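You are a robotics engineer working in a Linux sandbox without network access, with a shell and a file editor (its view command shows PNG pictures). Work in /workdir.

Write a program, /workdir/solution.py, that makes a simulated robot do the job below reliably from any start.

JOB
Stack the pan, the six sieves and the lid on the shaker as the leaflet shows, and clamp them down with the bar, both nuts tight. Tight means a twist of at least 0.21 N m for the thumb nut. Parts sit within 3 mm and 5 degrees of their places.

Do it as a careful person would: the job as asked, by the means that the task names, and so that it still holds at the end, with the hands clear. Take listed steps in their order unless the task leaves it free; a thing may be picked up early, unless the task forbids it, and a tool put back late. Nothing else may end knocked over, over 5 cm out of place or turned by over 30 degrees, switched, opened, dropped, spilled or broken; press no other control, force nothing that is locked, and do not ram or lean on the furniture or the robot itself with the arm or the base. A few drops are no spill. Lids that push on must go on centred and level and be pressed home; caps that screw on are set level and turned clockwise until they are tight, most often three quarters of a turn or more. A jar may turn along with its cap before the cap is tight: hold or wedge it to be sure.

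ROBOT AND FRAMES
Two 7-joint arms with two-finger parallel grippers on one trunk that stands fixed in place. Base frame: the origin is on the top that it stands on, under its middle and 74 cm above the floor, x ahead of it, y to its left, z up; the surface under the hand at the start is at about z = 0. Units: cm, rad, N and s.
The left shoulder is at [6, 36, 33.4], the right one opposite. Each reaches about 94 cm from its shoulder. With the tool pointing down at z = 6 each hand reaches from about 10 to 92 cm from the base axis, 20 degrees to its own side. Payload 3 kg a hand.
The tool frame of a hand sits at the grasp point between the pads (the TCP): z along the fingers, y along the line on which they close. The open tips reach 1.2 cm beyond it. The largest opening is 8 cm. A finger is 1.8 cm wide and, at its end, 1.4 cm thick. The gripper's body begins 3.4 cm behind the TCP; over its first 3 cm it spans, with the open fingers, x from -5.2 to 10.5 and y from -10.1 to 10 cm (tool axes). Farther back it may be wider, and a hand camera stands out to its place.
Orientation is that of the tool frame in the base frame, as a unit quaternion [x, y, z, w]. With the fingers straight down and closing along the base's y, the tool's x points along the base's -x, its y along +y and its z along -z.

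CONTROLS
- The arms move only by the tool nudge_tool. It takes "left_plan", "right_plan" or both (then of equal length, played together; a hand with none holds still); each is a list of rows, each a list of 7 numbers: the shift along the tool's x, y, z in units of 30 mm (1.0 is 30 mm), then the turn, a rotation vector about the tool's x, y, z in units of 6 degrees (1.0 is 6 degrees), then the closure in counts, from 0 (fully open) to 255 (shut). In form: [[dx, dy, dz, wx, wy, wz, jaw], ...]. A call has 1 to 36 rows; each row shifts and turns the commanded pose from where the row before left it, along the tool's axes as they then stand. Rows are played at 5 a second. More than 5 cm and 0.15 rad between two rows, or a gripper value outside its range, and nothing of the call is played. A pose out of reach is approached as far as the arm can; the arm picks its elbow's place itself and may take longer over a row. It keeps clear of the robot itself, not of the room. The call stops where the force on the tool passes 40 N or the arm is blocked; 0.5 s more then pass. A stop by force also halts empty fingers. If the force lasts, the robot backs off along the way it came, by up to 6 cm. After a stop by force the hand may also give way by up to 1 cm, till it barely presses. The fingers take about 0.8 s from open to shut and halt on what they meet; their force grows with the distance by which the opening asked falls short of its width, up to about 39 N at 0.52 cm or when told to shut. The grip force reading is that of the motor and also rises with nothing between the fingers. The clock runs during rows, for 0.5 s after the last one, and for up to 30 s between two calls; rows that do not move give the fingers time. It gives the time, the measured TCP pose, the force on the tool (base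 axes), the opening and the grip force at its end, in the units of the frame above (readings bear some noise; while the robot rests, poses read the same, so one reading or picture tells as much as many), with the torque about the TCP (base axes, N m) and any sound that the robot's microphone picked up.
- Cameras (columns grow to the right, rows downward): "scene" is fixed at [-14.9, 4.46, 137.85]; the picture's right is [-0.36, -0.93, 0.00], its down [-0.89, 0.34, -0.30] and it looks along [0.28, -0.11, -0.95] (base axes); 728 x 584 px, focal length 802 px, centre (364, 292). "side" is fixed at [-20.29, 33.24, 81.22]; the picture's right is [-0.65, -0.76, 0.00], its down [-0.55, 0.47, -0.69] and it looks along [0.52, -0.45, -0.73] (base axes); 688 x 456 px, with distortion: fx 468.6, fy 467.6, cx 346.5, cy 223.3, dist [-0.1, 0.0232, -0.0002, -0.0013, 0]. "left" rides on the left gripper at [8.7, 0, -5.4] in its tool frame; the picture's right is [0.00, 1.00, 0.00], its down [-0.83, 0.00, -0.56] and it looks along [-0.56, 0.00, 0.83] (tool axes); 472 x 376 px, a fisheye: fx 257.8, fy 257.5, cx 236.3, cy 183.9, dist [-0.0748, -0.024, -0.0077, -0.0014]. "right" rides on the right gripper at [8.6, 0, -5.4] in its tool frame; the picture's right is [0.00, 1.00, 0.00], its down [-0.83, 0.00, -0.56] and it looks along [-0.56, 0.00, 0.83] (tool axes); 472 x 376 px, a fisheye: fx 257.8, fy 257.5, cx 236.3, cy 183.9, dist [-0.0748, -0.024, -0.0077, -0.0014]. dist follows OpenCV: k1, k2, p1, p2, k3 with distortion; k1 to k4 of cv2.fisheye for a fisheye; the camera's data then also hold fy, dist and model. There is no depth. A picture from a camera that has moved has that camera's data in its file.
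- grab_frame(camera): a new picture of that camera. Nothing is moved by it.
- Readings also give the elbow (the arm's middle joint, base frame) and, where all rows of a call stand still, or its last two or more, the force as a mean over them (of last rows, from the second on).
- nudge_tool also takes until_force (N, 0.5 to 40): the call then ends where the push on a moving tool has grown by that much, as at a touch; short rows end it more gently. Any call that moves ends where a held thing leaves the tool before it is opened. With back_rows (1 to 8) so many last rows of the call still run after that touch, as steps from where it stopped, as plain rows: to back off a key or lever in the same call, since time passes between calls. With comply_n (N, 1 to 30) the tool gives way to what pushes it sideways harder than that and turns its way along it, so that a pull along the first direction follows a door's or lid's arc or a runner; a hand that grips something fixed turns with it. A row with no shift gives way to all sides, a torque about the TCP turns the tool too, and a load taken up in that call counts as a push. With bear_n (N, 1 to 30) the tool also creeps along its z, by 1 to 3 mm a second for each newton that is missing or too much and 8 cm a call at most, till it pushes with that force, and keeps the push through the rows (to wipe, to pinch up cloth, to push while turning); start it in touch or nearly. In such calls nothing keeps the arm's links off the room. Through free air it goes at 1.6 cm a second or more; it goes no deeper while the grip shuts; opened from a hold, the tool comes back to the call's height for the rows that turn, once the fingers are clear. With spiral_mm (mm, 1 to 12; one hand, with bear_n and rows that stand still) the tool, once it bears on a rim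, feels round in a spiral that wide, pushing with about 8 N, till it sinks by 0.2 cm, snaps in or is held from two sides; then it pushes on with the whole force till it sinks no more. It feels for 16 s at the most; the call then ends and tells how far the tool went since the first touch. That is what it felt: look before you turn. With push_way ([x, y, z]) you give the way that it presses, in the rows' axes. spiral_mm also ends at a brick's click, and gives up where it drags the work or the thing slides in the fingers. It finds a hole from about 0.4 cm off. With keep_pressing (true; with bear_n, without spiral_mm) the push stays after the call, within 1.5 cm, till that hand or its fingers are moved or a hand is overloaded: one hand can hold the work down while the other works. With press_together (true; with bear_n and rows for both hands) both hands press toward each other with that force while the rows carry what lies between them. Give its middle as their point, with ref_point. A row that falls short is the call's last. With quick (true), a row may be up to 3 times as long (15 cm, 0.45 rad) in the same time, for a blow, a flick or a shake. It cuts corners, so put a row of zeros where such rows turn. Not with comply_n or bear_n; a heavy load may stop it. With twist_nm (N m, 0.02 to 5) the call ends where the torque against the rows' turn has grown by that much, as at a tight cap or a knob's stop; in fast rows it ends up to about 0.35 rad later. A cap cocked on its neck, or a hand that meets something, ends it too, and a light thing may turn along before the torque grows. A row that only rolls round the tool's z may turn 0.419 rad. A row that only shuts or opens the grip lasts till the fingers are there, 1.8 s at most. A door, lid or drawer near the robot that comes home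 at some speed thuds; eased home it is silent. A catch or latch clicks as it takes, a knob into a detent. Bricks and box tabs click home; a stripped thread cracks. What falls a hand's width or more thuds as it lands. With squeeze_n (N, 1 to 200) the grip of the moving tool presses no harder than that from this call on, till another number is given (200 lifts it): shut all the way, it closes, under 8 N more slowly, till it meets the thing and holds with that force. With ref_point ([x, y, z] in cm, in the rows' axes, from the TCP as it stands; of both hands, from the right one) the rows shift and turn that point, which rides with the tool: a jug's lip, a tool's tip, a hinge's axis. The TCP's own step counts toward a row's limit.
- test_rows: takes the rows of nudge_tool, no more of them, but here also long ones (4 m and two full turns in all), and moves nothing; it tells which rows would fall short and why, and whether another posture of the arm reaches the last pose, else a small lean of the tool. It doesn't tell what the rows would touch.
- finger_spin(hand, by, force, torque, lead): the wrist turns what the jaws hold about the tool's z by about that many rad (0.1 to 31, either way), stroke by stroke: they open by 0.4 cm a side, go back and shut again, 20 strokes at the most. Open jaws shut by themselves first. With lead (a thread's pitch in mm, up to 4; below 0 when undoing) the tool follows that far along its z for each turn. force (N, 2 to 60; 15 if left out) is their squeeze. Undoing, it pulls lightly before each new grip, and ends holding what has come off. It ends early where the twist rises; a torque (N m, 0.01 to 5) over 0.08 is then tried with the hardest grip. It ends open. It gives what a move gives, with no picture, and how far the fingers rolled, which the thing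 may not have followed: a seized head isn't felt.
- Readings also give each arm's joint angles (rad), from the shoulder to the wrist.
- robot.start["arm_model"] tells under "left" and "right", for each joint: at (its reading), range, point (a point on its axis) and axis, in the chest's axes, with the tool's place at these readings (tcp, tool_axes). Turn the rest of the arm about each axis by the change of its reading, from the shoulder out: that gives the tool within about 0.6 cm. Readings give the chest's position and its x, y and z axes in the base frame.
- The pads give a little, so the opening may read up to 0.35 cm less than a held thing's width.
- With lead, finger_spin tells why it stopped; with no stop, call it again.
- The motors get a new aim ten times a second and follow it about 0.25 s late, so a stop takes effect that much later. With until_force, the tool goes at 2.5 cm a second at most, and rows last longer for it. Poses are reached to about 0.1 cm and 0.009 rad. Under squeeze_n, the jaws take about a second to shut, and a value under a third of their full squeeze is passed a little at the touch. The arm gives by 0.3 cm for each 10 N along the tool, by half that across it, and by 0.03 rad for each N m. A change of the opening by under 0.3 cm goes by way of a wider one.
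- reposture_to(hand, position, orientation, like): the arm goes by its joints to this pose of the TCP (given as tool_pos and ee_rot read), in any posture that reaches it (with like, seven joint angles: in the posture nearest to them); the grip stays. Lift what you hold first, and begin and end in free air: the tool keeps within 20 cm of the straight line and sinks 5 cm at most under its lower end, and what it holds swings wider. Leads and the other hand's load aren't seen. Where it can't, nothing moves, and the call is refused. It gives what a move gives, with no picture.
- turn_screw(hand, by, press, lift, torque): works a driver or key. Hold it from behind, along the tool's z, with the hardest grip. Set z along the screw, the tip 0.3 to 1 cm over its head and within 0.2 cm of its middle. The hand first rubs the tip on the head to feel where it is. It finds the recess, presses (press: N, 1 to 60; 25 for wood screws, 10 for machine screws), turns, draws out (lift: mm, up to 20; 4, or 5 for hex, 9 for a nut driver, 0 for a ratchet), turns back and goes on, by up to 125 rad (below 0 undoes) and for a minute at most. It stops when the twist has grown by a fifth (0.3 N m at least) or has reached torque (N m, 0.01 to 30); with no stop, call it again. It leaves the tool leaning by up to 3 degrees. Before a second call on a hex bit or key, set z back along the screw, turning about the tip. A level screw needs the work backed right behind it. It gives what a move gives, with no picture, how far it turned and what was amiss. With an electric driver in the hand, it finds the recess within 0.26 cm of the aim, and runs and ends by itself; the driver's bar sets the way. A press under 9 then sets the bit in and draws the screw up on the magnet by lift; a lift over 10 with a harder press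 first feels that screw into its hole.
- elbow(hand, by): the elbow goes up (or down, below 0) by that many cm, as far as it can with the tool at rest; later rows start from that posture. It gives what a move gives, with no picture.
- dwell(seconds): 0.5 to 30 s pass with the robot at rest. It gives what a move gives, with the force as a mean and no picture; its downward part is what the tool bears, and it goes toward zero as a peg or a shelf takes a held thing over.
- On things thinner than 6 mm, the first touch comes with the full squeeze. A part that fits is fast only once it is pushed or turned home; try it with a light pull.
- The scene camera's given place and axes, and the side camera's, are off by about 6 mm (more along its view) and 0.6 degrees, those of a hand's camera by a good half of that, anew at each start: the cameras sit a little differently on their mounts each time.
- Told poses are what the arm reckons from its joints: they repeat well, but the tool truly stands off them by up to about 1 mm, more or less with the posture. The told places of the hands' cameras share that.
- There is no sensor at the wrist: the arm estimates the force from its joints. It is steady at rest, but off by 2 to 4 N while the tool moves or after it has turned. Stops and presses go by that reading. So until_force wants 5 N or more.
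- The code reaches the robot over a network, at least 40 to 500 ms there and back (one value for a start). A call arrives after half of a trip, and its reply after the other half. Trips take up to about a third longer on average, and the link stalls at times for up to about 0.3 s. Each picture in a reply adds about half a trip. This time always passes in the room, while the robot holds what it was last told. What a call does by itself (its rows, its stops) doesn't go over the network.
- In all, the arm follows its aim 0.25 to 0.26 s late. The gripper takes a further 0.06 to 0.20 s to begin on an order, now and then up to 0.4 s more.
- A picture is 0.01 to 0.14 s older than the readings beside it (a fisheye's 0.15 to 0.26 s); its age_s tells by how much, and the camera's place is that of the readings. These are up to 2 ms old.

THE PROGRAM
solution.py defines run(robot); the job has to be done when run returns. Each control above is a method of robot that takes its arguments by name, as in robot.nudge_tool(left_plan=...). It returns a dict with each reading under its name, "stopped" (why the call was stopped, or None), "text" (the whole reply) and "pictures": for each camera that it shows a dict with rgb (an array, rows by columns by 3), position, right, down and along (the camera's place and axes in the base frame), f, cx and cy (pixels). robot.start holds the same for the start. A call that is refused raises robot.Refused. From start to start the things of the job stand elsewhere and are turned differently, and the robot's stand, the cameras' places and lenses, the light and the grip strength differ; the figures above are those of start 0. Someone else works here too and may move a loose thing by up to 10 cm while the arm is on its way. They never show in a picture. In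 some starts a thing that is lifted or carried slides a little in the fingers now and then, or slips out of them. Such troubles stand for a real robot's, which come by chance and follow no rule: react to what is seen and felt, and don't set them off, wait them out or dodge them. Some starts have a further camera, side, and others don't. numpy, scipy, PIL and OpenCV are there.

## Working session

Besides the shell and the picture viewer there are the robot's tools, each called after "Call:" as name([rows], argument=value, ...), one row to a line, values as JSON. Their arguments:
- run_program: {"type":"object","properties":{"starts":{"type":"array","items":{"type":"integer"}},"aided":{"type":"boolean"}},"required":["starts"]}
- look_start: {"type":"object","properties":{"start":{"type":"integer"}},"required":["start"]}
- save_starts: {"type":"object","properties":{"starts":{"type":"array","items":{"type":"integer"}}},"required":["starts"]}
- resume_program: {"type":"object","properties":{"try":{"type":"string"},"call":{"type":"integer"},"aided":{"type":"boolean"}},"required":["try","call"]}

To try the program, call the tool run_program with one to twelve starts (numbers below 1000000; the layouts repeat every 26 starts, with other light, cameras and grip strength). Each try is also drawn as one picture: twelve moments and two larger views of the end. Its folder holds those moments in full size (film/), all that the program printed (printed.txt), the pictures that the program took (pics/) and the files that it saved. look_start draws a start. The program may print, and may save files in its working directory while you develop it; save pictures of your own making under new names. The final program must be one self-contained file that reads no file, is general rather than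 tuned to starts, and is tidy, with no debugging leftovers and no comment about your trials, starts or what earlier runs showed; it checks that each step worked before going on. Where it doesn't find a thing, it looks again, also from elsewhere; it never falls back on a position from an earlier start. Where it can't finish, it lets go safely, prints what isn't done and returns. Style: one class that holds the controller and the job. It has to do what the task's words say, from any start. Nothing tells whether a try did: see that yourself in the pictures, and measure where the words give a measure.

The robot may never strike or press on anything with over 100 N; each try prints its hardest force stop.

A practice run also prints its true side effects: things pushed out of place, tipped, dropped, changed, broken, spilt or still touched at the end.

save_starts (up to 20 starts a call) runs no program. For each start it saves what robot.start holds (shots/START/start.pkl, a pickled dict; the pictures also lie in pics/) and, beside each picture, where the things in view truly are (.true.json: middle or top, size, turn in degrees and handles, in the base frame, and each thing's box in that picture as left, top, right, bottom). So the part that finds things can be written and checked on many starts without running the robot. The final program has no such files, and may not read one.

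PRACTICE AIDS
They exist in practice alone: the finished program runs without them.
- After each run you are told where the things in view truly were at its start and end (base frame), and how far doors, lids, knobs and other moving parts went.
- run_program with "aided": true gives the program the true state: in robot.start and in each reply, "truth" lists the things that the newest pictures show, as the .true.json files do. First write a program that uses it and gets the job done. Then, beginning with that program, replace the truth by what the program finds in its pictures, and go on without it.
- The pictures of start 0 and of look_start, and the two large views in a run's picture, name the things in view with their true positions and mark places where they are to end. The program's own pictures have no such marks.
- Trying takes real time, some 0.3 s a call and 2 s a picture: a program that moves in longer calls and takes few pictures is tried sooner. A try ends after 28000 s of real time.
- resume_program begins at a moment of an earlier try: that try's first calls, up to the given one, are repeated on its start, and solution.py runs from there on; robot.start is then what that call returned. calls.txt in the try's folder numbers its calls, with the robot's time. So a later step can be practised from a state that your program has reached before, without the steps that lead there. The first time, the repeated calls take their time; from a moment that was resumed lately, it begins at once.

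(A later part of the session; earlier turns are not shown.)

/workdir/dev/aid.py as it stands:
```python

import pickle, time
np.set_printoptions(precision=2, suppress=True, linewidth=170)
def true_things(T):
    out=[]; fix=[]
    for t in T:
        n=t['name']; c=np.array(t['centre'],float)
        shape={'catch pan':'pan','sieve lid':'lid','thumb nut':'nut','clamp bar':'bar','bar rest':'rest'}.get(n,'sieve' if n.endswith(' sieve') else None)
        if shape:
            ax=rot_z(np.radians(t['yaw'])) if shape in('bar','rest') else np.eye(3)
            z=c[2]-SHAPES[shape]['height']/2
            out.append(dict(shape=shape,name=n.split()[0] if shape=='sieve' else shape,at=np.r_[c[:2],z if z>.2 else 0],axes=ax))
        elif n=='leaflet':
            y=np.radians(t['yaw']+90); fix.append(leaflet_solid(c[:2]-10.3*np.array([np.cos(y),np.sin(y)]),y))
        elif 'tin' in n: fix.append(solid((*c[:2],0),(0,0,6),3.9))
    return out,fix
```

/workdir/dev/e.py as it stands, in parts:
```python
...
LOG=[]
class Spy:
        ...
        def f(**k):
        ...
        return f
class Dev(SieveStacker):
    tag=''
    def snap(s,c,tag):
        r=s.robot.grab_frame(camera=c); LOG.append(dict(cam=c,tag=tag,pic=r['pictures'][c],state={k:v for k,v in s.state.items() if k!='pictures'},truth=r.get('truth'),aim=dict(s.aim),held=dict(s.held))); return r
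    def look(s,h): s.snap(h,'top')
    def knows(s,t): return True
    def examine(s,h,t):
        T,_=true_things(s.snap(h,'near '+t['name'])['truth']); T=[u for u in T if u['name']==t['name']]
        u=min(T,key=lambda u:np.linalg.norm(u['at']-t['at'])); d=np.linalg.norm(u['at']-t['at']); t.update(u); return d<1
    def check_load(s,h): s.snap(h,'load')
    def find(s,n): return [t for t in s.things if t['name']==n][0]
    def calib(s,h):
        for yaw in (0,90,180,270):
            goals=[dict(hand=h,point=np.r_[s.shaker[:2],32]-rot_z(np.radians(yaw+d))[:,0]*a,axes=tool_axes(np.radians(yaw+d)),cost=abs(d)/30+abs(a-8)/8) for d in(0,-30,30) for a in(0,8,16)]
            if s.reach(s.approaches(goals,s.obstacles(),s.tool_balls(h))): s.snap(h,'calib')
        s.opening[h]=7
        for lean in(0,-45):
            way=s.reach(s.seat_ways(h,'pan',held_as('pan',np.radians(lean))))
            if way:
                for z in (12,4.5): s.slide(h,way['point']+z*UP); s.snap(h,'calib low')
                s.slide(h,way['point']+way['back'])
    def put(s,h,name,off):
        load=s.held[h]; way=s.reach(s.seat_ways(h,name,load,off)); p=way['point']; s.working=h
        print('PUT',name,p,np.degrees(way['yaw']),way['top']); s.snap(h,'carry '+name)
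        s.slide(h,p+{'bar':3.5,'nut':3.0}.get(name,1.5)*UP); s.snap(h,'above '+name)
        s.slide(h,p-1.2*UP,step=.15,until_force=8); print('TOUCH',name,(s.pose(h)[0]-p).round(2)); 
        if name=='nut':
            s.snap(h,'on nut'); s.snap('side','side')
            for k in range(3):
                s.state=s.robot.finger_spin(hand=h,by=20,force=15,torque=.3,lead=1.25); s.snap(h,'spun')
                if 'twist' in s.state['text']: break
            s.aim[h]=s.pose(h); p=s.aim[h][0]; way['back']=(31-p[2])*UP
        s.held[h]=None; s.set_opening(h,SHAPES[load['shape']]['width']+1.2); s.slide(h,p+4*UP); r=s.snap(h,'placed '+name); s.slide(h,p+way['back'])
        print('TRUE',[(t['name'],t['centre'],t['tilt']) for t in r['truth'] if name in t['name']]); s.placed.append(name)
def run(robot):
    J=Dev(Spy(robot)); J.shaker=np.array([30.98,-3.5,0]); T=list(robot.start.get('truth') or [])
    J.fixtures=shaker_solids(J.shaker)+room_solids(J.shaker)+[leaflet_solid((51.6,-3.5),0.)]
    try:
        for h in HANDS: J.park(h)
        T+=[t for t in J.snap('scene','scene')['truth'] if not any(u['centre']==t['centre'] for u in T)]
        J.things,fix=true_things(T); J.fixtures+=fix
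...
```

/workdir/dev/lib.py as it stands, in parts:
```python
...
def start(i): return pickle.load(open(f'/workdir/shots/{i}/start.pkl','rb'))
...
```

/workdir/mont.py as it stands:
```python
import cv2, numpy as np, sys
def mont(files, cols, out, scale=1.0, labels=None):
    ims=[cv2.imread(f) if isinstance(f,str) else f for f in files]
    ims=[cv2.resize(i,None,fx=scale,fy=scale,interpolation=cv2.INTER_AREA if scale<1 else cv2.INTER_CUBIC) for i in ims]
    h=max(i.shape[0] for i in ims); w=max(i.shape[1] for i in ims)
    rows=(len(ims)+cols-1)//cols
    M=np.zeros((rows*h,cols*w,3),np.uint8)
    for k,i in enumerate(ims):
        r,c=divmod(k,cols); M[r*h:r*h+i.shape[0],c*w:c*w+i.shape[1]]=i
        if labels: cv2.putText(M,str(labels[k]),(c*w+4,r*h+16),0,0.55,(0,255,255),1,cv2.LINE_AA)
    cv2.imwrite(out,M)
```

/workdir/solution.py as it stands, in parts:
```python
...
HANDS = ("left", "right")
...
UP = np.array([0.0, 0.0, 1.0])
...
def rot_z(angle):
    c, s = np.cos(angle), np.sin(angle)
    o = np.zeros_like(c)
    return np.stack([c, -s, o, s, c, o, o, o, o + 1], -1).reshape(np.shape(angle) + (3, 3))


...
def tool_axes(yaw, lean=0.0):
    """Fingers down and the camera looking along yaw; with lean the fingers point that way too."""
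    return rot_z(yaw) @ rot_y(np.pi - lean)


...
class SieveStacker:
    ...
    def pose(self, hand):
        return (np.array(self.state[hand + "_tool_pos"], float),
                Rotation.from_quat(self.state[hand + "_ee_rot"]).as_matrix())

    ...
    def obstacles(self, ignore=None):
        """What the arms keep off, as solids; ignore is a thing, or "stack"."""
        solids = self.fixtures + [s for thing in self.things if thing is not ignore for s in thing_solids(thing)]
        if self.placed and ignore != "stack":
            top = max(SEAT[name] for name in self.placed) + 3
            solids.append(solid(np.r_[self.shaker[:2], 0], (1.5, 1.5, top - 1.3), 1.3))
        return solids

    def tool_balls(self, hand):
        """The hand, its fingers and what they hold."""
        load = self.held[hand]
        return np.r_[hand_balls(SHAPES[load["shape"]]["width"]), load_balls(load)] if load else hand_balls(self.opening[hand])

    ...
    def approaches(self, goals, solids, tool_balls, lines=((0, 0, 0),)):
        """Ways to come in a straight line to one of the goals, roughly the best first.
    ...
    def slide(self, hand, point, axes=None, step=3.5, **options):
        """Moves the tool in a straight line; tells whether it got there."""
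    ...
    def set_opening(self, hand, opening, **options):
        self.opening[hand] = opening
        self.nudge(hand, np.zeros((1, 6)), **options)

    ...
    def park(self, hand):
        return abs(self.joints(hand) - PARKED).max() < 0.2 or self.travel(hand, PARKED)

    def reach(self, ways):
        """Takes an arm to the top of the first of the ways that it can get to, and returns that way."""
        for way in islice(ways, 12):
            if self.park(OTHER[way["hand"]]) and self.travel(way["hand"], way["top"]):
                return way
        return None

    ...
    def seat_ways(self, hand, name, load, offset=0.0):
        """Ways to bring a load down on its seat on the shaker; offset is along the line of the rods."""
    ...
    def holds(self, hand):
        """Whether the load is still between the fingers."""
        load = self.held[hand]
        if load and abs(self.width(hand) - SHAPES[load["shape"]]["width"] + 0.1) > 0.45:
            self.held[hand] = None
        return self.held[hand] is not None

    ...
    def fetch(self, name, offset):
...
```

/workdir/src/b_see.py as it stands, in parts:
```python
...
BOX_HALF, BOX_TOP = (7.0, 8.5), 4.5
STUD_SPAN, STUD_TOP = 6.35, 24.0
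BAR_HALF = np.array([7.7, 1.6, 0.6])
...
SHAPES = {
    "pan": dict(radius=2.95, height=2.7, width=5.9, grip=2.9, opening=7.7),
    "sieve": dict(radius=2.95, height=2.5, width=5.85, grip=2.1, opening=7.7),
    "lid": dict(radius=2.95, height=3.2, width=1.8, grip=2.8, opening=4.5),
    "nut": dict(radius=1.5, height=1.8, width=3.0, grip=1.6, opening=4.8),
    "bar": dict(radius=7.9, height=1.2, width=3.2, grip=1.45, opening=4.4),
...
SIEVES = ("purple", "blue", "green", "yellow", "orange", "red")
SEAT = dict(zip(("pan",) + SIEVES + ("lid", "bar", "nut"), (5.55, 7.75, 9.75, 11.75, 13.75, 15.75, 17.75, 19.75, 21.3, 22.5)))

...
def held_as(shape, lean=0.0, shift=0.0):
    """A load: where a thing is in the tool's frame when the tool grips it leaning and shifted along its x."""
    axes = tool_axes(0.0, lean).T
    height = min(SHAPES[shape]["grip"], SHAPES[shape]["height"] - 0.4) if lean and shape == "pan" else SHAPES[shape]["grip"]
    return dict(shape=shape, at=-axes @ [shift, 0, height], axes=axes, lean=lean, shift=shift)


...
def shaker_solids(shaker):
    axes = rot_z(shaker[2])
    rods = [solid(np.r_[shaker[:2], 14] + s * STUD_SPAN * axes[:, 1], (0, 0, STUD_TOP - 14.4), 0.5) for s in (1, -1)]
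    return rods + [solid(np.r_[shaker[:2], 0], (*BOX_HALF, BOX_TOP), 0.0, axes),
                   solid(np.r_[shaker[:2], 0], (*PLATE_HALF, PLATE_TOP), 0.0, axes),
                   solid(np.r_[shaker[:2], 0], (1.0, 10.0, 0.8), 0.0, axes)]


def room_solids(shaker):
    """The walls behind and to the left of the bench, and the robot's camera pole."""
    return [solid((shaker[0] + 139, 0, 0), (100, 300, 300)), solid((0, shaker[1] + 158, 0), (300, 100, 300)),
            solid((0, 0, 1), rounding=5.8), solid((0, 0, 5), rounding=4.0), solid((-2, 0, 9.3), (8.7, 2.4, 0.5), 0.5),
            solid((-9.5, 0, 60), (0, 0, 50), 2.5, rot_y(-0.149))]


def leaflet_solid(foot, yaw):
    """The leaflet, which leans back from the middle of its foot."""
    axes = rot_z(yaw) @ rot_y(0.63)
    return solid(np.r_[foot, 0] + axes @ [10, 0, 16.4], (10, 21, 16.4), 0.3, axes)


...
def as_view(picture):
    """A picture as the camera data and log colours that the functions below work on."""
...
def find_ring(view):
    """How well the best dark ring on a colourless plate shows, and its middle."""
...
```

Call:
resume_program(try="016_start4", call=151, aided=true)

```text
start 4: the program ran to its end; ended at 818 s after 101 calls; force stops 0; side effects: none; picture: runs/017_start4/film.png
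truly, at the start (base frame, cm): catch pan middle [40.5, -22.8, 1.4], turned -67.0 degrees; purple sieve middle [17.9, 8.7, 1.3], turned 122.0 degrees; blue sieve middle [45.6, 5.3, 1.3], turned 78.0 degrees; green sieve middle [18.1, -25.4, 1.3], turned 36.0 degrees; yellow sieve middle [29.5, 22.2, 1.3], turned 144.0 degrees; orange sieve middle [7.2, 13.5, 1.3], turned -2.0 degrees; red sieve middle [29.5, -20.6, 1.3], turned 49.0 degrees; sieve lid middle [40.0, -40.1, 1.6], turned -123.0 degrees; clamp bar middle [49.7, 29.1, 0.6], turned -7.0 degrees; thumb nut middle [22.8, -32.7, 0.9], turned 2.0 degrees; thumb nut middle [52.6, -29.9, 0.9], turned 125.0 degrees; iron powder tin middle [65.0, -48.5, 4.5], turned -96.0 degrees; leaflet middle [61.9, -3.5, 13.3], turned -90.0 degrees
truly, at the end (base frame, cm): catch pan middle [31.0, -3.5, 6.8], turned -58.0 degrees; purple sieve middle [31.0, -3.5, 8.9], turned 176.0 degrees; blue sieve middle [31.0, -3.5, 10.9], turned 39.0 degrees; green sieve middle [31.0, -3.5, 12.9], turned 75.0 degrees; yellow sieve middle [31.0, -3.5, 14.9], turned 153.0 degrees; orange sieve middle [31.0, -3.5, 16.9], turned -68.0 degrees; red sieve middle [31.0, -3.5, 18.9], turned 40.0 degrees; sieve lid middle [31.1, -3.5, 21.1], turned -101.0 degrees; clamp bar middle [31.0, -3.5, 21.5], turned -90.0 degrees; thumb nut middle [31.0, 2.7, 23.0], turned 1.0 degrees; thumb nut middle [31.0, -9.7, 23.0], turned 132.0 degrees; leaflet middle [61.9, -3.5, 13.3], turned -90.0 degrees; bar rest middle [43.0, 20.0, 0.7], turned -90.0 degrees
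.6, 1.8, 1.4] dt2.2  
nudge l [31.02, 2.75, 24.48] w 2.94 F [-0.3, -2.0, 0.9] dt5.5 stopped in row 20 (left hand): the force on the tool changed by as muc 
TOUCH nut [ 0.04 -0.1   0.38]
finge l [30.97, 2.71, 24.21] w 4.54 F [0.8, -1.2, -0.6] dt67.4  ['fingers rolled: 17.802', 'strokes: 7']
finge l [30.98, 2.63, 23.95] w 4.54 F [0.1, -1.0, -0.7] dt65.5  ['fingers rolled: 15.708', 'strokes: 6']
finge l [30.95, 2.74, 23.87] w 4.54 F [-0.1, -0.3, -0.7] dt71.7 the twist at the wrist rose to the torque asked for ['fingers rolled: 10.647', 'strokes: 7', 'stopped: the twist at the wrist rose to the torque asked for']
nudge l [30.95, 2.74, 23.87] w 4.16 F [-0.1, -0.3, -0.5] dt2.4  
nudge l [30.91, 2.71, 27.85] w 4.16 F [0.2, -1.1, -1.6] dt1.4  
nudge l [31.0, 2.75, 31.05] w 4.16 F [0.3, -1.5, -1.1] dt2.0  
TRUE [('thumb nut', [31.0, 2.7, 23.0], 0), ('thumb nut', [52.6, -29.9, 0.9], 0)]
repos l [26.85, 35.99, 62.02] w 4.16 F [1.1, 0.7, -2.3] dt2.8 dq0.01  
repos r [52.58, -29.93, 29.56] w 3.01 F [-0.8, -1.9, 0.0] dt3.1 dq0.02  
nudge r [52.63, -29.88, 8.61] w 4.8 F [-0.9, -0.8, -1.6] dt2.9  
nudge r [52.6, -29.89, 5.1] w 4.8 F [-1.3, -0.7, -0.4] dt2.2  
nudge r [52.59, -29.91, 1.62] w 4.8 F [-0.1, -1.1, 0.5] dt2.5  
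nudge r [52.58, -29.91, 1.61] w 2.91 F [0.1, -1.2, 0.7] dt2.0  
nudge r [52.59, -29.85, 8.61] w 2.91 F [-0.9, -0.4, -2.2] dt2.4  
nudge r [52.55, -29.94, 29.64] w 2.91 F [-0.7, 0.0, -1.6] dt2.3  
repos r [31.0, -9.86, 31.05] w 2.91 F [-1.1, -1.6, 0.4] dt2.2 dq0.00  
PUT nut [30.98 -9.85 24.1 ] 126.0 [ 0.76 -0.56  0.05  2.67  0.03  1.03 -1.42]
nudge r [31.0, -9.83, 27.11] w 2.91 F [-0.9, -1.4, 0.4] dt2.1  
nudge r [31.01, -9.73, 24.55] w 2.91 F [0.2, 5.0, 0.2] dt5.6 stopped in row 19 (right hand): the force on the tool changed by as mu 
TOUCH nut [0.03 0.12 0.45]
finge r [30.98, -9.7, 24.14] w 4.54 F [3.9, -2.7, -0.8] dt68.7  ['fingers rolled: 19.548', 'strokes: 7']
finge r [30.98, -9.68, 23.63] w 4.58 F [5.5, -1.8, 0.8] dt65.6  ['fingers rolled: 15.708', 'strokes: 6']
finge r [30.86, -9.72, 23.82] w 4.51 F [2.4, -0.2, -1.6] dt63.3 the twist at the wrist rose to the torque asked for ['fingers rolled: 10.612', 'strokes: 7', 'stopped: the twist at the wrist rose to the torque asked for']
nudge r [30.86, -9.72, 23.82] w 4.22 F [2.5, -0.2, -1.9] dt2.4  
nudge r [30.84, -9.76, 27.77] w 4.22 F [2.0, 0.1, -1.7] dt1.5  
nudge r [30.82, -9.76, 31.07] w 4.22 F [2.2, 0.7, -0.3] dt2.1  
TRUE [('thumb nut', [31.0, 2.7, 23.0], 0), ('thumb nut', [31.0, -9.7, 23.0], 0)]
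```

```bash
cd /workdir; grep -n -B3 -A4 "TOUCH" runs/017_start4/printed.txt | cut -c1-200 | head -40; python - <<'E'
import pickle
from mont import mont
L=pickle.load(open('/workdir/runs/017_start4/log.pkl','rb'))
S=[l for l in L if l['tag'].startswith(('near','above','placed','on nut','load'))][1:]
print([l['tag'] for l in S])
mont([l['pic']['rgb'][:,:,::-1].copy() for l in S[:16]],4,'v/a.png',.9,[l['tag'] for l in S])
E
```

```text
12-PUT lid [30.98 -3.5  22.55] 54.0 [ 0.84 -0.39  0.07  2.54  0.03  0.99 -0.05]
13-nudge r [30.95, -3.49, 24.04] w 1.7 F [-1.1, 1.5, -1.7] dt2.0  
14-nudge r [31.01, -3.43, 22.34] w 1.7 F [0.9, -0.3, 0.6] dt4.9 stopped in row 15 (right hand): the force on the tool changed by as mu 
15:TOUCH lid [ 0.03  0.07 -0.21]
16-nudge r [31.01, -3.44, 22.34] w 3.01 F [1.1, 0.1, 0.0] dt1.4  
17-nudge r [30.98, -3.58, 26.59] w 3.01 F [-2.0, -2.6, -0.2] dt1.4  
18-nudge r [30.94, -3.59, 31.01] w 3.01 F [-1.1, -2.5, -0.6] dt2.1  
19-TRUE [('sieve lid', [31.1, -3.5, 21.2], 0)]
--
29-PUT bar [30.98 -3.5  22.75] -90.0 [ 0.76 -0.22  0.24  2.37  0.06  0.99 -0.61]
30-nudge l [30.93, -3.52, 26.25] w 3.17 F [1.0, -3.2, 0.8] dt2.2  
31-nudge l [30.99, -3.51, 22.34] w 3.17 F [0.7, -0.6, -0.6] dt7.7 stopped in row 30 (left hand): the force on the tool changed by as muc 
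32:TOUCH bar [ 0.01 -0.01 -0.41]
33-nudge l [30.99, -3.5, 22.33] w 4.38 F [0.3, -0.5, -0.3] dt1.5  
34-nudge l [30.94, -3.45, 26.81] w 4.38 F [1.4, 0.1, -1.2] dt1.4  
35-nudge l [30.91, -3.45, 31.02] w 4.38 F [0.6, -0.2, -1.8] dt2.1  
36-TRUE [('clamp bar', [31.0, -3.5, 21.6], 0), ('bar rest', [43.0, 20.0, 0.7], 0)]
--
46-PUT nut [30.98  2.85 24.1 ] -126.0 [ 0.81 -0.38  0.11  2.53  0.05  0.99 -1.31]
47-nudge l [31.01, 2.84, 27.08] w 2.94 F [-0.6, 1.8, 1.4] dt2.2  
48-nudge l [31.02, 2.75, 24.48] w 2.94 F [-0.3, -2.0, 0.9] dt5.5 stopped in row 20 (left hand): the force on the tool changed by as muc 
49:TOUCH nut [ 0.04 -0.1   0.38]
50-finge l [30.97, 2.71, 24.21] w 4.54 F [0.8, -1.2, -0.6] dt67.4  ['fingers rolled: 17.802', 'strokes: 7']
51-finge l [30.98, 2.63, 23.95] w 4.54 F [0.1, -1.0, -0.7] dt65.5  ['fingers rolled: 15.708', 'strokes: 6']
52-finge l [30.95, 2.74, 23.87] w 4.54 F [-0.1, -0.3, -0.7] dt71.7 the twist at the wrist rose to the torque asked for ['fingers rolled: 10.647', 'strokes: 7', 'stopped: the twist at the wrist rose to
53-nudge l [30.95, 2.74, 23.87] w 4.16 F [-0.1, -0.3, -0.5] dt2.4  
--
66-PUT nut [30.98 -9.85 24.1 ] 126.0 [ 0.76 -0.56  0.05  2.67  0.03  1.03 -1.42]
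67-nudge r [31.0, -9.83, 27.11] w 2.91 F [-0.9, -1.4, 0.4] dt2.1  
68-nudge r [31.01, -9.73, 24.55] w 2.91 F [0.2, 5.0, 0.2] dt5.6 stopped in row 19 (right hand): the force on the tool changed by as mu 
69:TOUCH nut [0.03 0.12 0.45]
70-finge r [30.98, -9.7, 24.14] w 4.54 F [3.9, -2.7, -0.8] dt68.7  ['fingers rolled: 19.548', 'strokes: 7']
71-finge r [30.98, -9.68, 23.63] w 4.58 F [5.5, -1.8, 0.8] dt65.6  ['fingers rolled: 15.708', 'strokes: 6']
72-finge r [30.86, -9.72, 23.82] w 4.51 F [2.4, -0.2, -1.6] dt63.3 the twist at the wrist rose to the torque asked for ['fingers rolled: 10.612', 'strokes: 7', 'stopped: the twist at the wrist rose to
73-nudge r [30.86, -9.72, 23.82] w 4.22 F [2.5, -0.2, -1.9] dt2.4  
['near lid', 'load', 'above lid', 'placed lid', 'near bar', 'load', 'above bar', 'placed bar', 'near nut', 'load', 'above nut', 'on nut', 'placed nut', 'near nut', 'load', 'above nut', 'on nut', 'placed nut']
```

View /workdir/v/a.png

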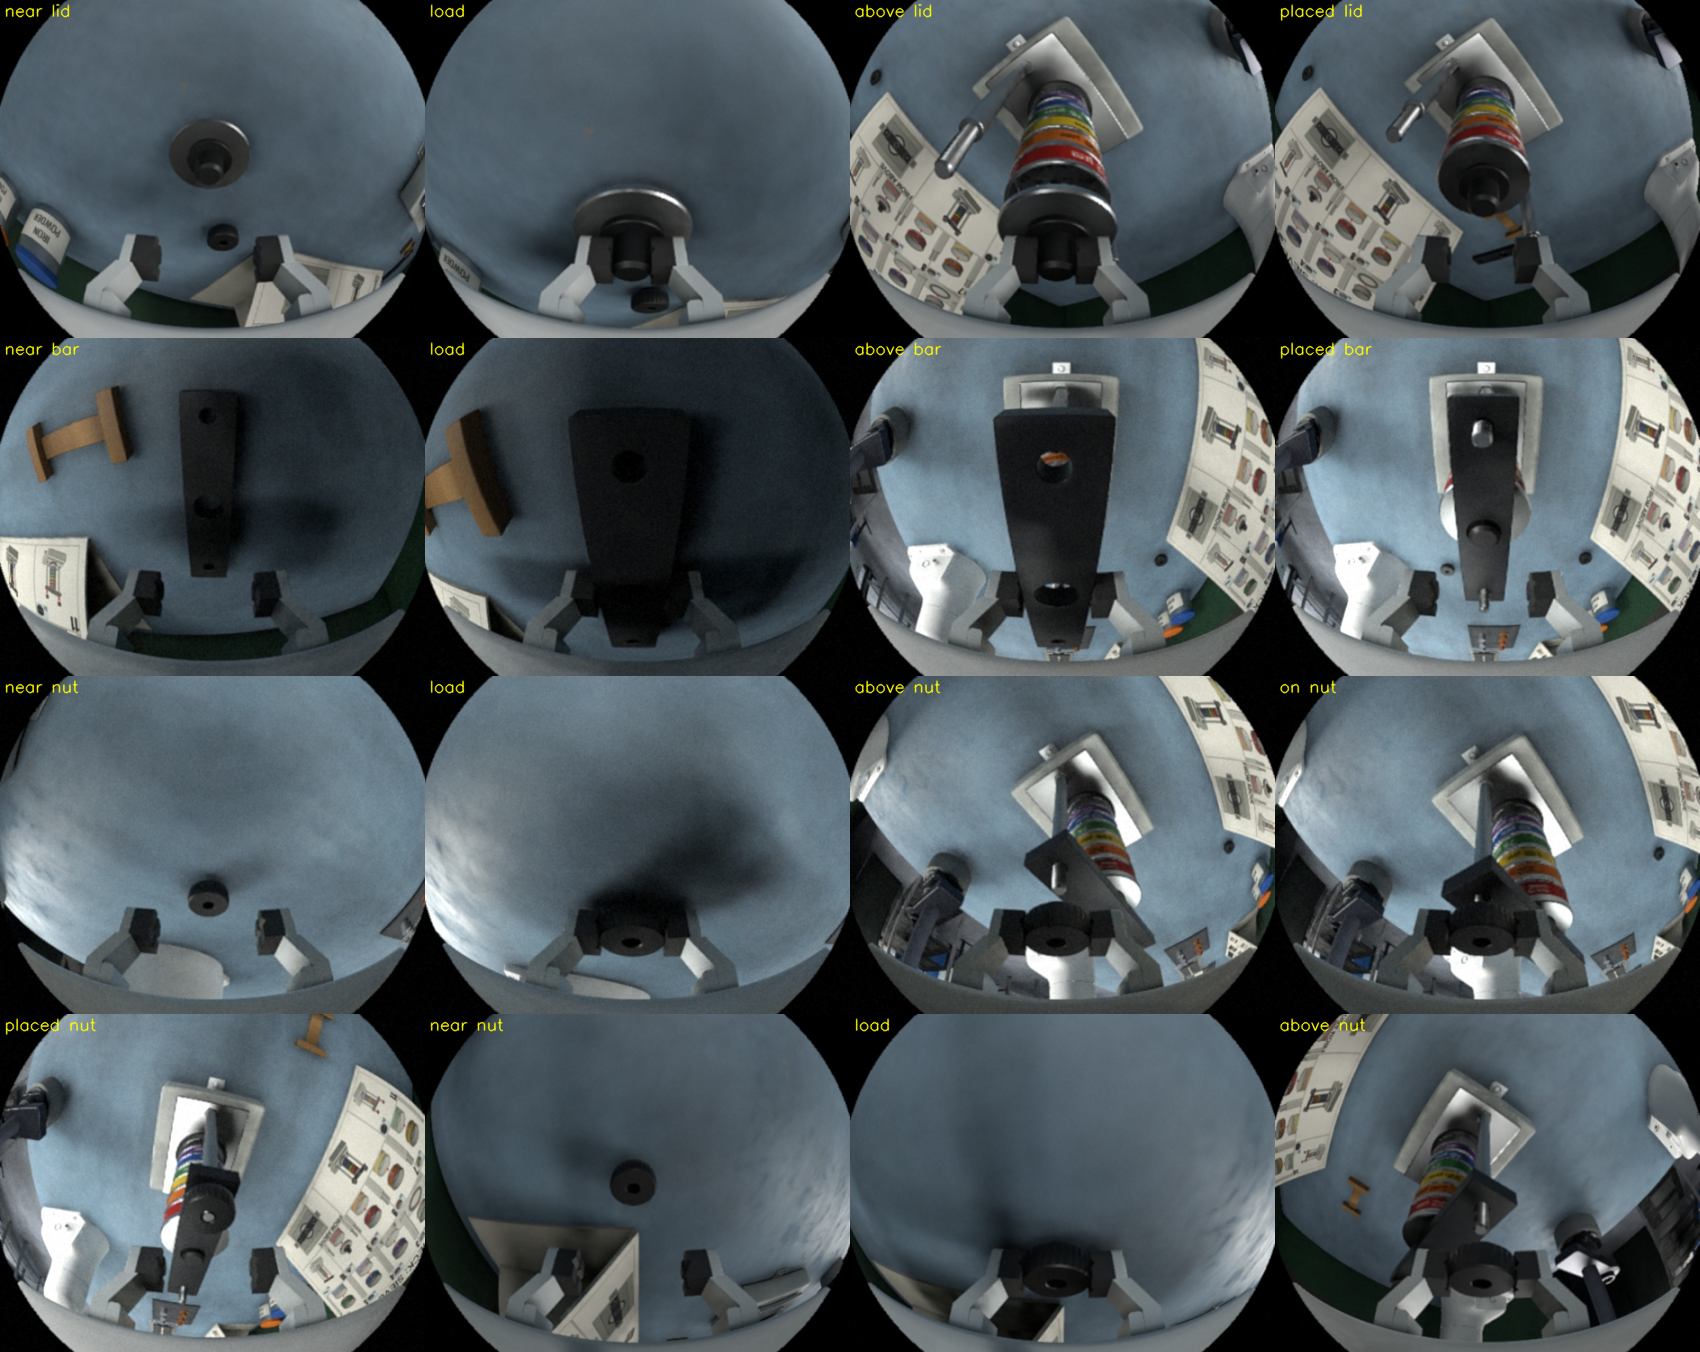

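View /workdir/runs/017_start4/film.png

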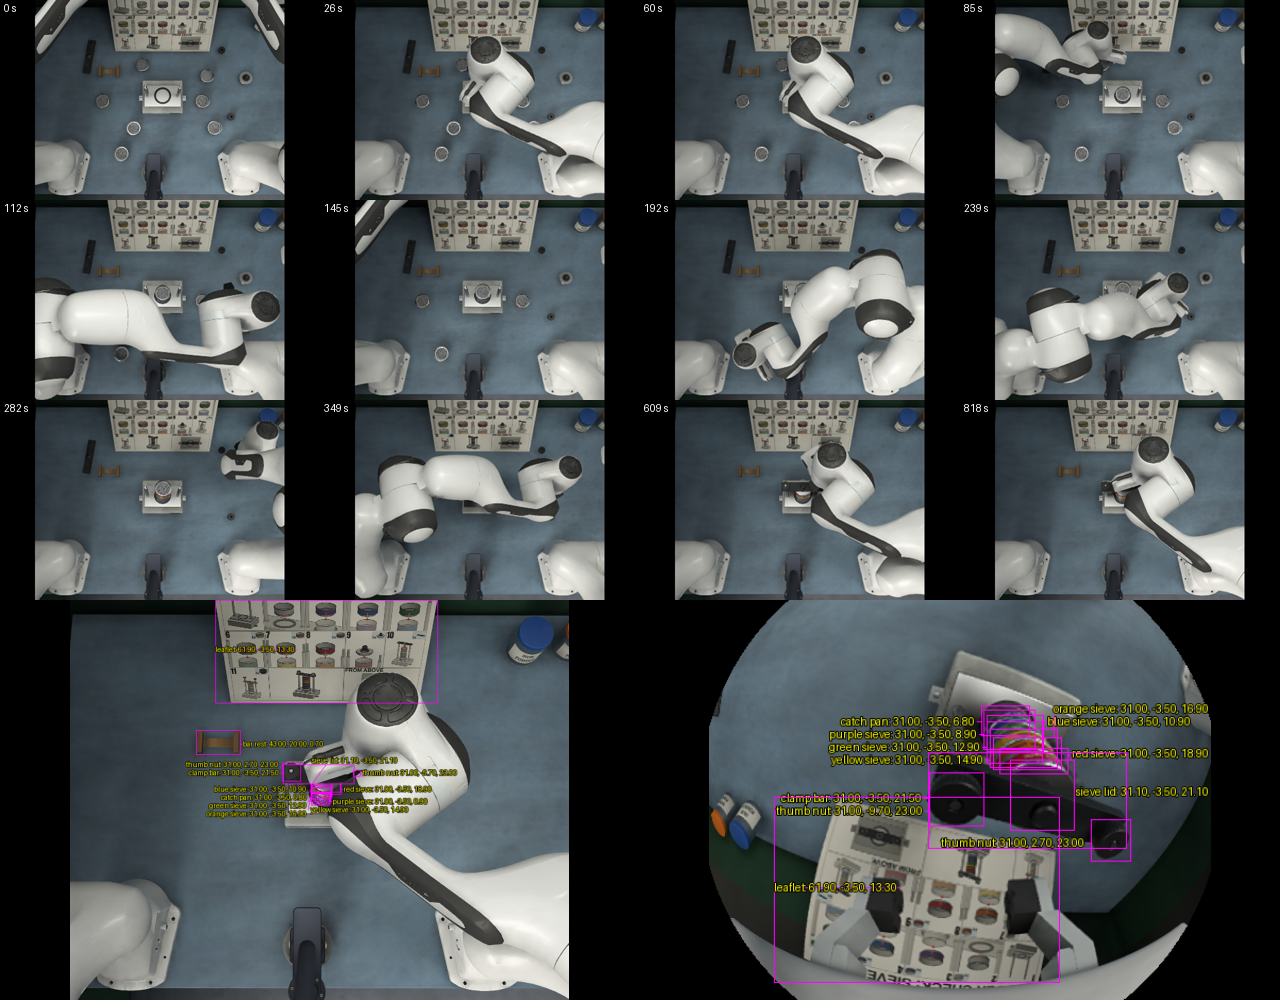

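```bash
cd /workdir; df -h . | tail -1; python - <<'E'
s=open('/workdir/src/b_see.py').read()
s=s.replace("STUD_SPAN, STUD_TOP = 6.35, 24.0","STUD_SPAN, STUD_TOP = 6.2, 24.0")
s=s.replace("(5.55, 7.75, 9.75, 11.75, 13.75, 15.75, 17.75, 19.75, 21.3, 22.5)","(5.5, 7.7, 9.7, 11.7, 13.7, 15.7, 17.7, 19.6, 20.95, 22.9)")
open('/workdir/src/b_see.py','w').write(s)
s=open('dev/e.py').read()
a=s.index('class Dev')
s=s[:a]+'''class Dev(SieveStacker):
    def snap(s,c,tag):
        r=s.robot.grab_frame(camera=c); LOG.append(dict(cam=c,tag=tag,pic=r['pictures'][c],state={k:v for k,v in s.state.items() if k not in('pictures','truth')},truth=r.get('truth'),aim=dict(s.aim),held=dict(s.held),shaker=s.shaker)); return r
    def look(s,h): s.snap(h,'top')
    def knows(s,t): return True
    def examine(s,h,t):
        T,_=true_things(s.snap(h,'near '+t['name'])['truth']); T=[u for u in T if u['name']==t['name']]
        if not T: return False
        u=min(T,key=lambda u:np.linalg.norm(u['at']-t['at'])); d=np.linalg.norm(u['at']-t['at']); t.update(u)
        if d>.5: print('MOVED',t['name'],d)
        return d<1
    def check_load(s,h): s.snap(h,'load')
    def survey(s):
        for h in HANDS: s.park(h)
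        T=[]
        for c in s.robot.start['pictures']: T+=[t for t in s.snap(c,'parked')['truth'] if not any(u['centre']==t['centre'] for u in T)]
        s.things,fix=true_things(T); s.things=[t for t in s.things if np.linalg.norm(t['at'][:2]-s.shaker[:2])>7]; return fix
    def find(s,n):
        if not any(t['name']==n for t in s.things): s.survey()
        return [t for t in s.things if t['name']==n][0]
    def calib(s,h):
        for yaw in (0,90,180,270):
            goals=[dict(hand=h,point=np.r_[s.shaker[:2],32]-rot_z(np.radians(yaw+d))[:,0]*a,axes=tool_axes(np.radians(yaw+d)),cost=abs(d)/30+abs(a-8)/8) for d in(0,-30,30) for a in(0,8,16)]
            if s.reach(s.approaches(goals,s.obstacles(),s.tool_balls(h))): s.snap(h,'calib')
        s.opening[h]=7
        for lean in(0,-45):
            way=s.reach(s.seat_ways(h,'pan',held_as('pan',np.radians(lean))))
            if way:
                for z in (12,4.5): s.slide(h,way['point']+z*UP); s.snap(h,'calib low')
                s.slide(h,way['point']+way['back']); break
    def put(s,h,name,off):
        load=s.held[h]; way=s.reach(s.seat_ways(h,name,load,off)); p=way['point']; s.working=h
        print('PUT',name,p,np.degrees(way['yaw']),way['top']); s.snap(h,'carry '+name)
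        if not s.holds(h): print('LOST carry',name); return False
        s.slide(h,p+{'bar':4,'nut':2.5}.get(name,1.5)*UP); r=s.snap(h,'above '+name)
        if not s.holds(h): print('LOST above',name); s.slide(h,p+way['back']); return False
        tp,ta=s.pose(h); t=min([t for t in r['truth'] if name in t['name']],key=lambda t:np.linalg.norm(t['centre']-tp))
        d=t['centre']-(tp+ta@(load['at']+load['axes'][:,2]*SHAPES[load['shape']]['height']/2)); print('INHAND',name,(d@ta).round(2),t['tilt'])
        if np.linalg.norm(d)>.2: p=p-d; s.slide(h,p+{'bar':4,'nut':2.5}.get(name,1.5)*UP)
        s.slide(h,p-1.2*UP,step=.15,until_force=8); print('TOUCH',name,(s.pose(h)[0]-p).round(2)); s.snap(h,'touch '+name)
        s.held[h]=None; s.set_opening(h,SHAPES[load['shape']]['width']+1.2); s.slide(h,p+4*UP); r=s.snap(h,'placed '+name); s.slide(h,p+way['back'])
        print('TRUE',[(t['name'],t['centre'],t['tilt']) for t in r['truth'] if name in t['name']]); s.placed.append(name); return True
def run(robot):
    J=Dev(Spy(robot)); _,c=find_ring(as_view(robot.start['pictures']['scene'])); J.shaker=np.r_[np.round((c-[1,1.5])/5)*5+[1,1.5],0]; print(J.shaker)
    J.fixtures=shaker_solids(J.shaker)+room_solids(J.shaker)
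    try:
        fix=J.survey(); J.fixtures+=fix
        if not any(f[4]==21 for f in fix): J.fixtures.append(leaflet_solid(J.shaker[:2]+[20.5,0],0.))
        for h in HANDS: J.calib(h)
        for name,off in [(n,0.) for n in ('pan',)+SIEVES+('lid','bar')]+[('nut',6.2),('nut',-6.2)]:
            for k in range(3):
                h=J.fetch(name,off)
                if h and J.put(h,name,off): break
        J.survey()
    finally:
        pickle.dump(LOG,open('log.pkl','wb')); print(' '*1500)
'''
open('dev/e.py','w').write(s)
E
cat src/[a-y]_*.py dev/aid.py dev/e.py > solution.py
```

```text
/dev/vda        252G  1.9G   80G   3% /
```

Call:
run_program(starts=[5,15,22,0], aided=true)

```text
start 5: the program ran to its end; ended at 516 s after 359 calls; force stops 0; side effects: none; picture: runs/018_start5/film.png
truly, at the start (base frame, cm): catch pan middle [25.3, -27.3, 1.4], turned 83.0 degrees; purple sieve middle [32.4, 14.3, 1.3], turned 77.0 degrees; blue sieve middle [30.0, 24.7, 1.3], turned -3.0 degrees; green sieve middle [44.6, -11.6, 1.3], turned 64.0 degrees; yellow sieve middle [42.3, 29.0, 1.3], turned -31.0 degrees; orange sieve middle [17.2, 18.2, 1.3], turned 91.0 degrees; red sieve middle [11.8, 1.3, 1.3], turned 36.0 degrees; sieve lid middle [42.7, -39.0, 1.6], turned -23.0 degrees; clamp bar middle [46.5, 6.2, 1.8], turned -88.0 degrees; thumb nut middle [40.2, 1.6, 0.9], turned -112.0 degrees; thumb nut middle [46.1, -23.3, 0.9], turned 136.0 degrees; bar rest middle [44.8, 12.5, 0.7], turned -98.0 degrees; leaflet middle [61.7, -0.9, 13.3], turned -91.0 degrees
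truly, at the end (base frame, cm): catch pan middle [31.0, -3.5, 6.8], turned 164.0 degrees; purple sieve middle [31.0, -3.5, 8.9], turned 56.0 degrees; blue sieve middle [31.1, -3.5, 10.9], turned -9.0 degrees; green sieve middle [31.1, -3.5, 12.9], turned -16.0 degrees; yellow sieve middle [31.1, -3.5, 14.9], turned -51.0 degrees; orange sieve middle [31.1, -3.5, 16.9], turned 40.0 degrees; red sieve middle [31.1, -3.5, 18.9], turned -99.0 degrees; sieve lid middle [31.1, -3.5, 21.2], turned -14.0 degrees; clamp bar middle [31.1, -3.6, 21.6], turned -90.0 degrees; thumb nut middle [31.0, -9.7, 23.8], turned -163.0 degrees; thumb nut middle [31.0, 2.7, 23.8], turned -171.0 degrees
dge r [42.02, 23.97, 1.61] w 2.92 F [-0.9, 0.5, 1.8] dt1.3  
nudge r [42.04, 23.97, 8.6] w 2.92 F [-0.1, 1.0, 0.5] dt1.8  
nudge r [42.02, 24.03, 29.67] w 2.92 F [0.5, 0.9, 0.6] dt1.9  
repos r [38.28, 7.57, 34.52] w 2.92 F [-3.1, -0.1, 1.9] dt1.9 dq0.02  
repos r [30.94, -9.74, 31.03] w 2.92 F [-1.3, -0.6, 1.4] dt1.9 dq0.01  
PUT nut [31.  -9.7 24.5] 54.0 [ 0.69 -0.56  0.12  2.67  0.07  1.03 -0.19]
nudge r [31.01, -9.7, 27.0] w 2.92 F [-3.6, -1.7, 0.8] dt1.4  
INHAND nut [-0.05 -0.07 -0.  ] 0
nudge r [30.92, -9.73, 24.47] w 2.92 F [0.4, 1.1, 1.8] dt4.8 stopped in row 19 (right hand): the force on the tool changed by as mu 
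TOUCH nut [-0.08 -0.03 -0.03]
nudge r [31.04, -9.73, 24.47] w 4.2 F [1.0, 1.1, 0.9] dt1.4  
nudge r [31.01, -9.7, 28.54] w 4.2 F [2.2, 0.3, 1.7] dt1.1  
nudge r [31.06, -9.69, 30.99] w 4.2 F [2.0, 0.3, 0.6] dt1.2  
TRUE [('thumb nut', [31.0, -9.7, 23.8], 0), ('thumb nut', [31.0, 2.7, 23.8], 0)]
repos r [26.86, -36.04, 62.05] w 4.2 F [0.1, -1.9, 1.1] dt2.4 dq0.00

start 15: the program ran to its end; ended at 567 s after 457 calls; force stops 0; side effects: none; picture: runs/018_start15/film.png
truly, at the start (base frame, cm): catch pan middle [37.8, 15.9, 1.4], turned 64.0 degrees; purple sieve middle [15.1, 48.6, 1.3], turned 119.0 degrees; blue sieve middle [11.6, 73.2, 1.3], turned -28.0 degrees; green sieve middle [55.5, 16.7, 1.3], turned 116.0 degrees; yellow sieve middle [37.0, 80.6, 1.3], turned 127.0 degrees; orange sieve middle [20.5, 59.7, 1.3], turned -154.0 degrees; red sieve middle [26.4, 33.9, 1.3], turned -126.0 degrees; sieve lid middle [15.3, 16.0, 1.6], turned -82.0 degrees; clamp bar middle [34.7, 66.0, 0.6], turned 116.0 degrees; thumb nut middle [44.7, 44.3, 0.9], turned 27.0 degrees; thumb nut middle [42.3, 32.8, 0.9], turned -131.0 degrees; iron powder tin middle [65.0, 1.5, 4.5], turned -96.0 degrees; bronze powder tin middle [66.0, -9.0, 4.5], turned -81.0 degrees
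truly, at the end (base frame, cm): catch pan middle [31.0, 46.5, 6.8], turned 79.0 degrees; purple sieve middle [31.0, 46.5, 8.9], turned -128.0 degrees; blue sieve middle [31.0, 46.5, 10.9], turned -88.0 degrees; green sieve middle [31.0, 46.5, 12.9], turned -155.0 degrees; yellow sieve middle [31.0, 46.6, 14.9], turned 82.0 degrees; orange sieve middle [31.0, 46.5, 16.9], turned 116.0 degrees; red sieve middle [31.0, 46.5, 18.9], turned -81.0 degrees; sieve lid middle [30.9, 46.5, 21.1], turned 110.0 degrees; clamp bar middle [31.0, 46.5, 21.6], turned 90.0 degrees; thumb nut middle [31.0, 52.7, 23.8], turned 176.0 degrees; thumb nut middle [31.0, 40.3, 23.8], turned -134.0 degrees
 [42.32, 32.78, 1.64] w 4.83 F [-0.8, 1.0, 1.0] dt2.0  
nudge l [42.32, 32.78, 1.64] w 2.87 F [-1.2, 0.5, 0.9] dt1.5  
nudge l [42.27, 32.78, 8.59] w 2.87 F [0.8, -0.8, -0.4] dt1.4  
nudge l [42.27, 32.87, 29.61] w 2.87 F [-0.7, -0.2, -1.8] dt1.8  
repos l [30.97, 40.34, 31.01] w 2.87 F [0.4, 0.3, 0.8] dt2.1 dq0.01  
PUT nut [31.  40.3 24.5] 0.0 [ 0.75 -1.38 -0.77  2.86 -0.75  1.58  0.56]
nudge l [31.0, 40.28, 26.99] w 2.87 F [0.5, 1.5, -1.1] dt1.0  
INHAND nut [-0.    0.02 -0.01] 0
nudge l [30.97, 40.31, 24.56] w 2.87 F [0.0, -0.2, 2.1] dt4.5 stopped in row 19 (left hand): the force on the tool changed by as muc 
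TOUCH nut [-0.03  0.01  0.06]
nudge l [30.97, 40.31, 24.55] w 4.27 F [0.1, -0.4, 1.2] dt1.0  
nudge l [30.97, 40.28, 28.46] w 4.27 F [-1.1, -2.4, -1.1] dt0.9  
nudge l [30.97, 40.29, 31.05] w 4.27 F [-2.2, -0.9, 0.4] dt0.8  
TRUE [('thumb nut', [31.0, 52.7, 23.8], 0), ('thumb nut', [31.0, 40.3, 23.8], 0)]
repos l [26.87, 36.0, 62.02] w 4.27 F [-0.6, 0.3, 0.0] dt2.1 dq0.00

start 22: the program ran to its end; ended at 99 s after 90 calls; force stops 0; side effects: none; picture: runs/018_start22/film.png
truly, at the start (base frame, cm): catch pan middle [31.0, 13.0, 1.4], turned -7.0 degrees; purple sieve middle [34.8, 46.4, 1.3], turned -31.0 degrees; blue sieve middle [10.4, 62.3, 1.3], turned 179.0 degrees; green sieve middle [15.6, 21.7, 1.3], turned 66.0 degrees; yellow sieve middle [18.7, 61.7, 1.3], turned -81.0 degrees; orange sieve middle [11.4, 48.6, 1.3], turned -134.0 degrees; red sieve middle [46.0, 4.3, 1.3], turned 17.0 degrees; sieve lid middle [25.9, 1.1, 1.6], turned 144.0 degrees; clamp bar middle [44.7, 66.6, 1.5], turned 46.0 degrees; thumb nut middle [39.1, 33.2, 0.9], turned -77.0 degrees; thumb nut middle [36.8, 26.2, 0.9], turned -52.0 degrees; leaflet middle [56.9, 31.5, 13.3], turned -90.0 degrees
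truly, at the end (base frame, cm): catch pan middle [31.0, 13.0, 1.4], turned -7.0 degrees; purple sieve middle [34.8, 46.4, 1.3], turned -31.0 degrees; blue sieve middle [10.4, 62.3, 1.3], turned 179.0 degrees; green sieve middle [15.6, 21.7, 1.3], turned 66.0 degrees; yellow sieve middle [18.7, 61.7, 1.3], turned -81.0 degrees; orange sieve middle [11.4, 48.6, 1.3], turned -134.0 degrees; red sieve middle [46.0, 4.3, 1.3], turned 17.0 degrees; sieve lid middle [25.9, 1.1, 1.6], turned 144.0 degrees; clamp bar middle [44.7, 66.6, 1.5], turned 46.0 degrees; thumb nut middle [39.1, 33.2, 0.9], turned -77.0 degrees; thumb nut middle [36.8, 26.2, 0.9], turned -52.0 degrees; leaflet middle [56.9, 31.5, 13.3], turned -90.0 degrees; bar rest middle [38.8, 58.7, 0.7], turned -91.0 degrees
6, 0.0] dt1.5 dq0.10  
REFUSED reposture_to it found no way there; nothing moved {'hand': 'right', 'position': array([26. , 31.5, 32. ]), 'like': array([ 1.91,  0.69, -0.89,  1.36,  0.53,  1.34, -3.18]), 'orientation': array([ 0.87,  0.5 , -0.  ,  0.  ])}
repos r [26.47, 30.95, 29.44] w 8.0 F [3.8, -0.6, 0.5] dt1.3 dq0.09  
REFUSED reposture_to it found no way there; nothing moved {'hand': 'right', 'position': array([26. , 31.5, 32. ]), 'like': array([ 1.91,  0.69, -0.89,  1.36,  0.53,  1.34, -3.18]), 'orientation': array([ 0.87,  0.5 , -0.  ,  0.  ])}
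repos r [25.99, 31.01, 29.03] w 8.0 F [3.4, 1.7, -0.6] dt1.7 dq0.07  
repos r [23.96, 30.39, 23.69] w 8.0 F [1.7, 1.1, 1.2] dt1.9 dq0.03  
repos r [24.8, 31.29, 28.45] w 8.0 F [0.9, 0.6, 1.2] dt1.7 dq0.02  
REFUSED reposture_to it found no way there; nothing moved {'hand': 'right', 'position': array([26. , 31.5, 32. ]), 'like': array([ 0.46,  1.17,  1.57,  1.31, -1.18,  1.67, -2.93]), 'orientation': array([ 0.71,  0.71, -0.  ,  0.  ])}

start 0: the program ran to its end; ended at 478 s after 332 calls; force stops 0; side effects: none; picture: runs/018_start0/film.png
truly, at the start (base frame, cm): catch pan middle [32.6, -46.8, 1.4], turned -172.0 degrees; purple sieve middle [17.5, -12.7, 1.3], turned -68.0 degrees; blue sieve middle [20.3, 15.0, 1.3], turned -123.0 degrees; green sieve middle [21.5, -46.0, 1.3], turned -158.0 degrees; yellow sieve middle [45.4, -12.8, 1.3], turned 29.0 degrees; orange sieve middle [32.2, 19.5, 1.3], turned -123.0 degrees; red sieve middle [27.7, -27.1, 1.3], turned -140.0 degrees; sieve lid middle [45.6, -23.9, 1.6], turned 29.0 degrees; clamp bar middle [39.6, 6.9, 0.6], turned -14.0 degrees; thumb nut middle [17.4, -30.1, 0.9], turned 142.0 degrees; thumb nut middle [57.3, -34.3, 0.9], turned 40.0 degrees; leaflet middle [61.9, -7.8, 13.3], turned -91.0 degrees; bar rest middle [43.0, 15.0, 0.7], turned -90.0 degrees
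truly, at the end (base frame, cm): catch pan middle [31.1, -8.5, 6.8], turned -88.0 degrees; purple sieve middle [31.1, -8.5, 8.9], turned -107.0 degrees; blue sieve middle [31.1, -8.5, 10.9], turned -129.0 degrees; green sieve middle [31.0, -8.5, 12.9], turned -129.0 degrees; yellow sieve middle [31.0, -8.5, 14.9], turned 23.0 degrees; orange sieve middle [31.0, -8.5, 16.9], turned -129.0 degrees; red sieve middle [31.0, -8.5, 18.9], turned -149.0 degrees; sieve lid middle [31.0, -8.6, 21.2], turned -25.0 degrees; clamp bar middle [31.0, -8.6, 21.6], turned -89.0 degrees; thumb nut middle [31.0, -2.3, 23.8], turned 147.0 degrees; thumb nut middle [31.0, -14.7, 23.8], turned 151.0 degrees
94 F [-0.2, 0.3, -2.3] dt1.6  
nudge l [42.01, 23.95, 29.77] w 2.94 F [2.5, -1.6, -0.9] dt4.3  
repos l [39.73, 3.77, 35.45] w 2.94 F [1.7, 1.2, -1.0] dt2.1 dq0.01  
repos l [30.97, -14.72, 30.97] w 2.94 F [1.7, 0.5, -0.7] dt2.0 dq0.01  
PUT nut [ 31.  -14.7  24.5] -54.0 [ 0.87  0.08  0.25  2.04 -0.02  1.03  0.19]
nudge l [31.0, -14.7, 27.06] w 2.94 F [0.8, 0.3, 0.5] dt1.3  
INHAND nut [-0.08 -0.06  0.16] 0
nudge l [30.98, -14.71, 25.52] w 2.94 F [-0.4, -0.3, 0.0] dt3.6 stopped in row 14 (left hand): the force on the tool changed by as muc 
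TOUCH nut [-0.02 -0.01  1.02]
nudge l [30.97, -14.71, 25.51] w 4.24 F [-0.1, -0.7, -0.3] dt1.3  
nudge l [31.07, -14.7, 28.47] w 4.24 F [0.1, -0.6, -1.6] dt0.9  
nudge l [31.06, -14.7, 31.0] w 4.24 F [0.6, -0.7, -2.5] dt1.0  
TRUE [('thumb nut', [31.0, -2.3, 23.8], 0), ('thumb nut', [31.0, -14.7, 23.8], 0)]
repos l [50.1, 16.09, 37.59] w 4.24 F [1.1, -1.5, -0.8] dt2.4 dq0.02  
repos l [26.88, 36.04, 62.07] w 4.24 F [2.8, -2.1, -1.3] dt2.0 dq0.01
```

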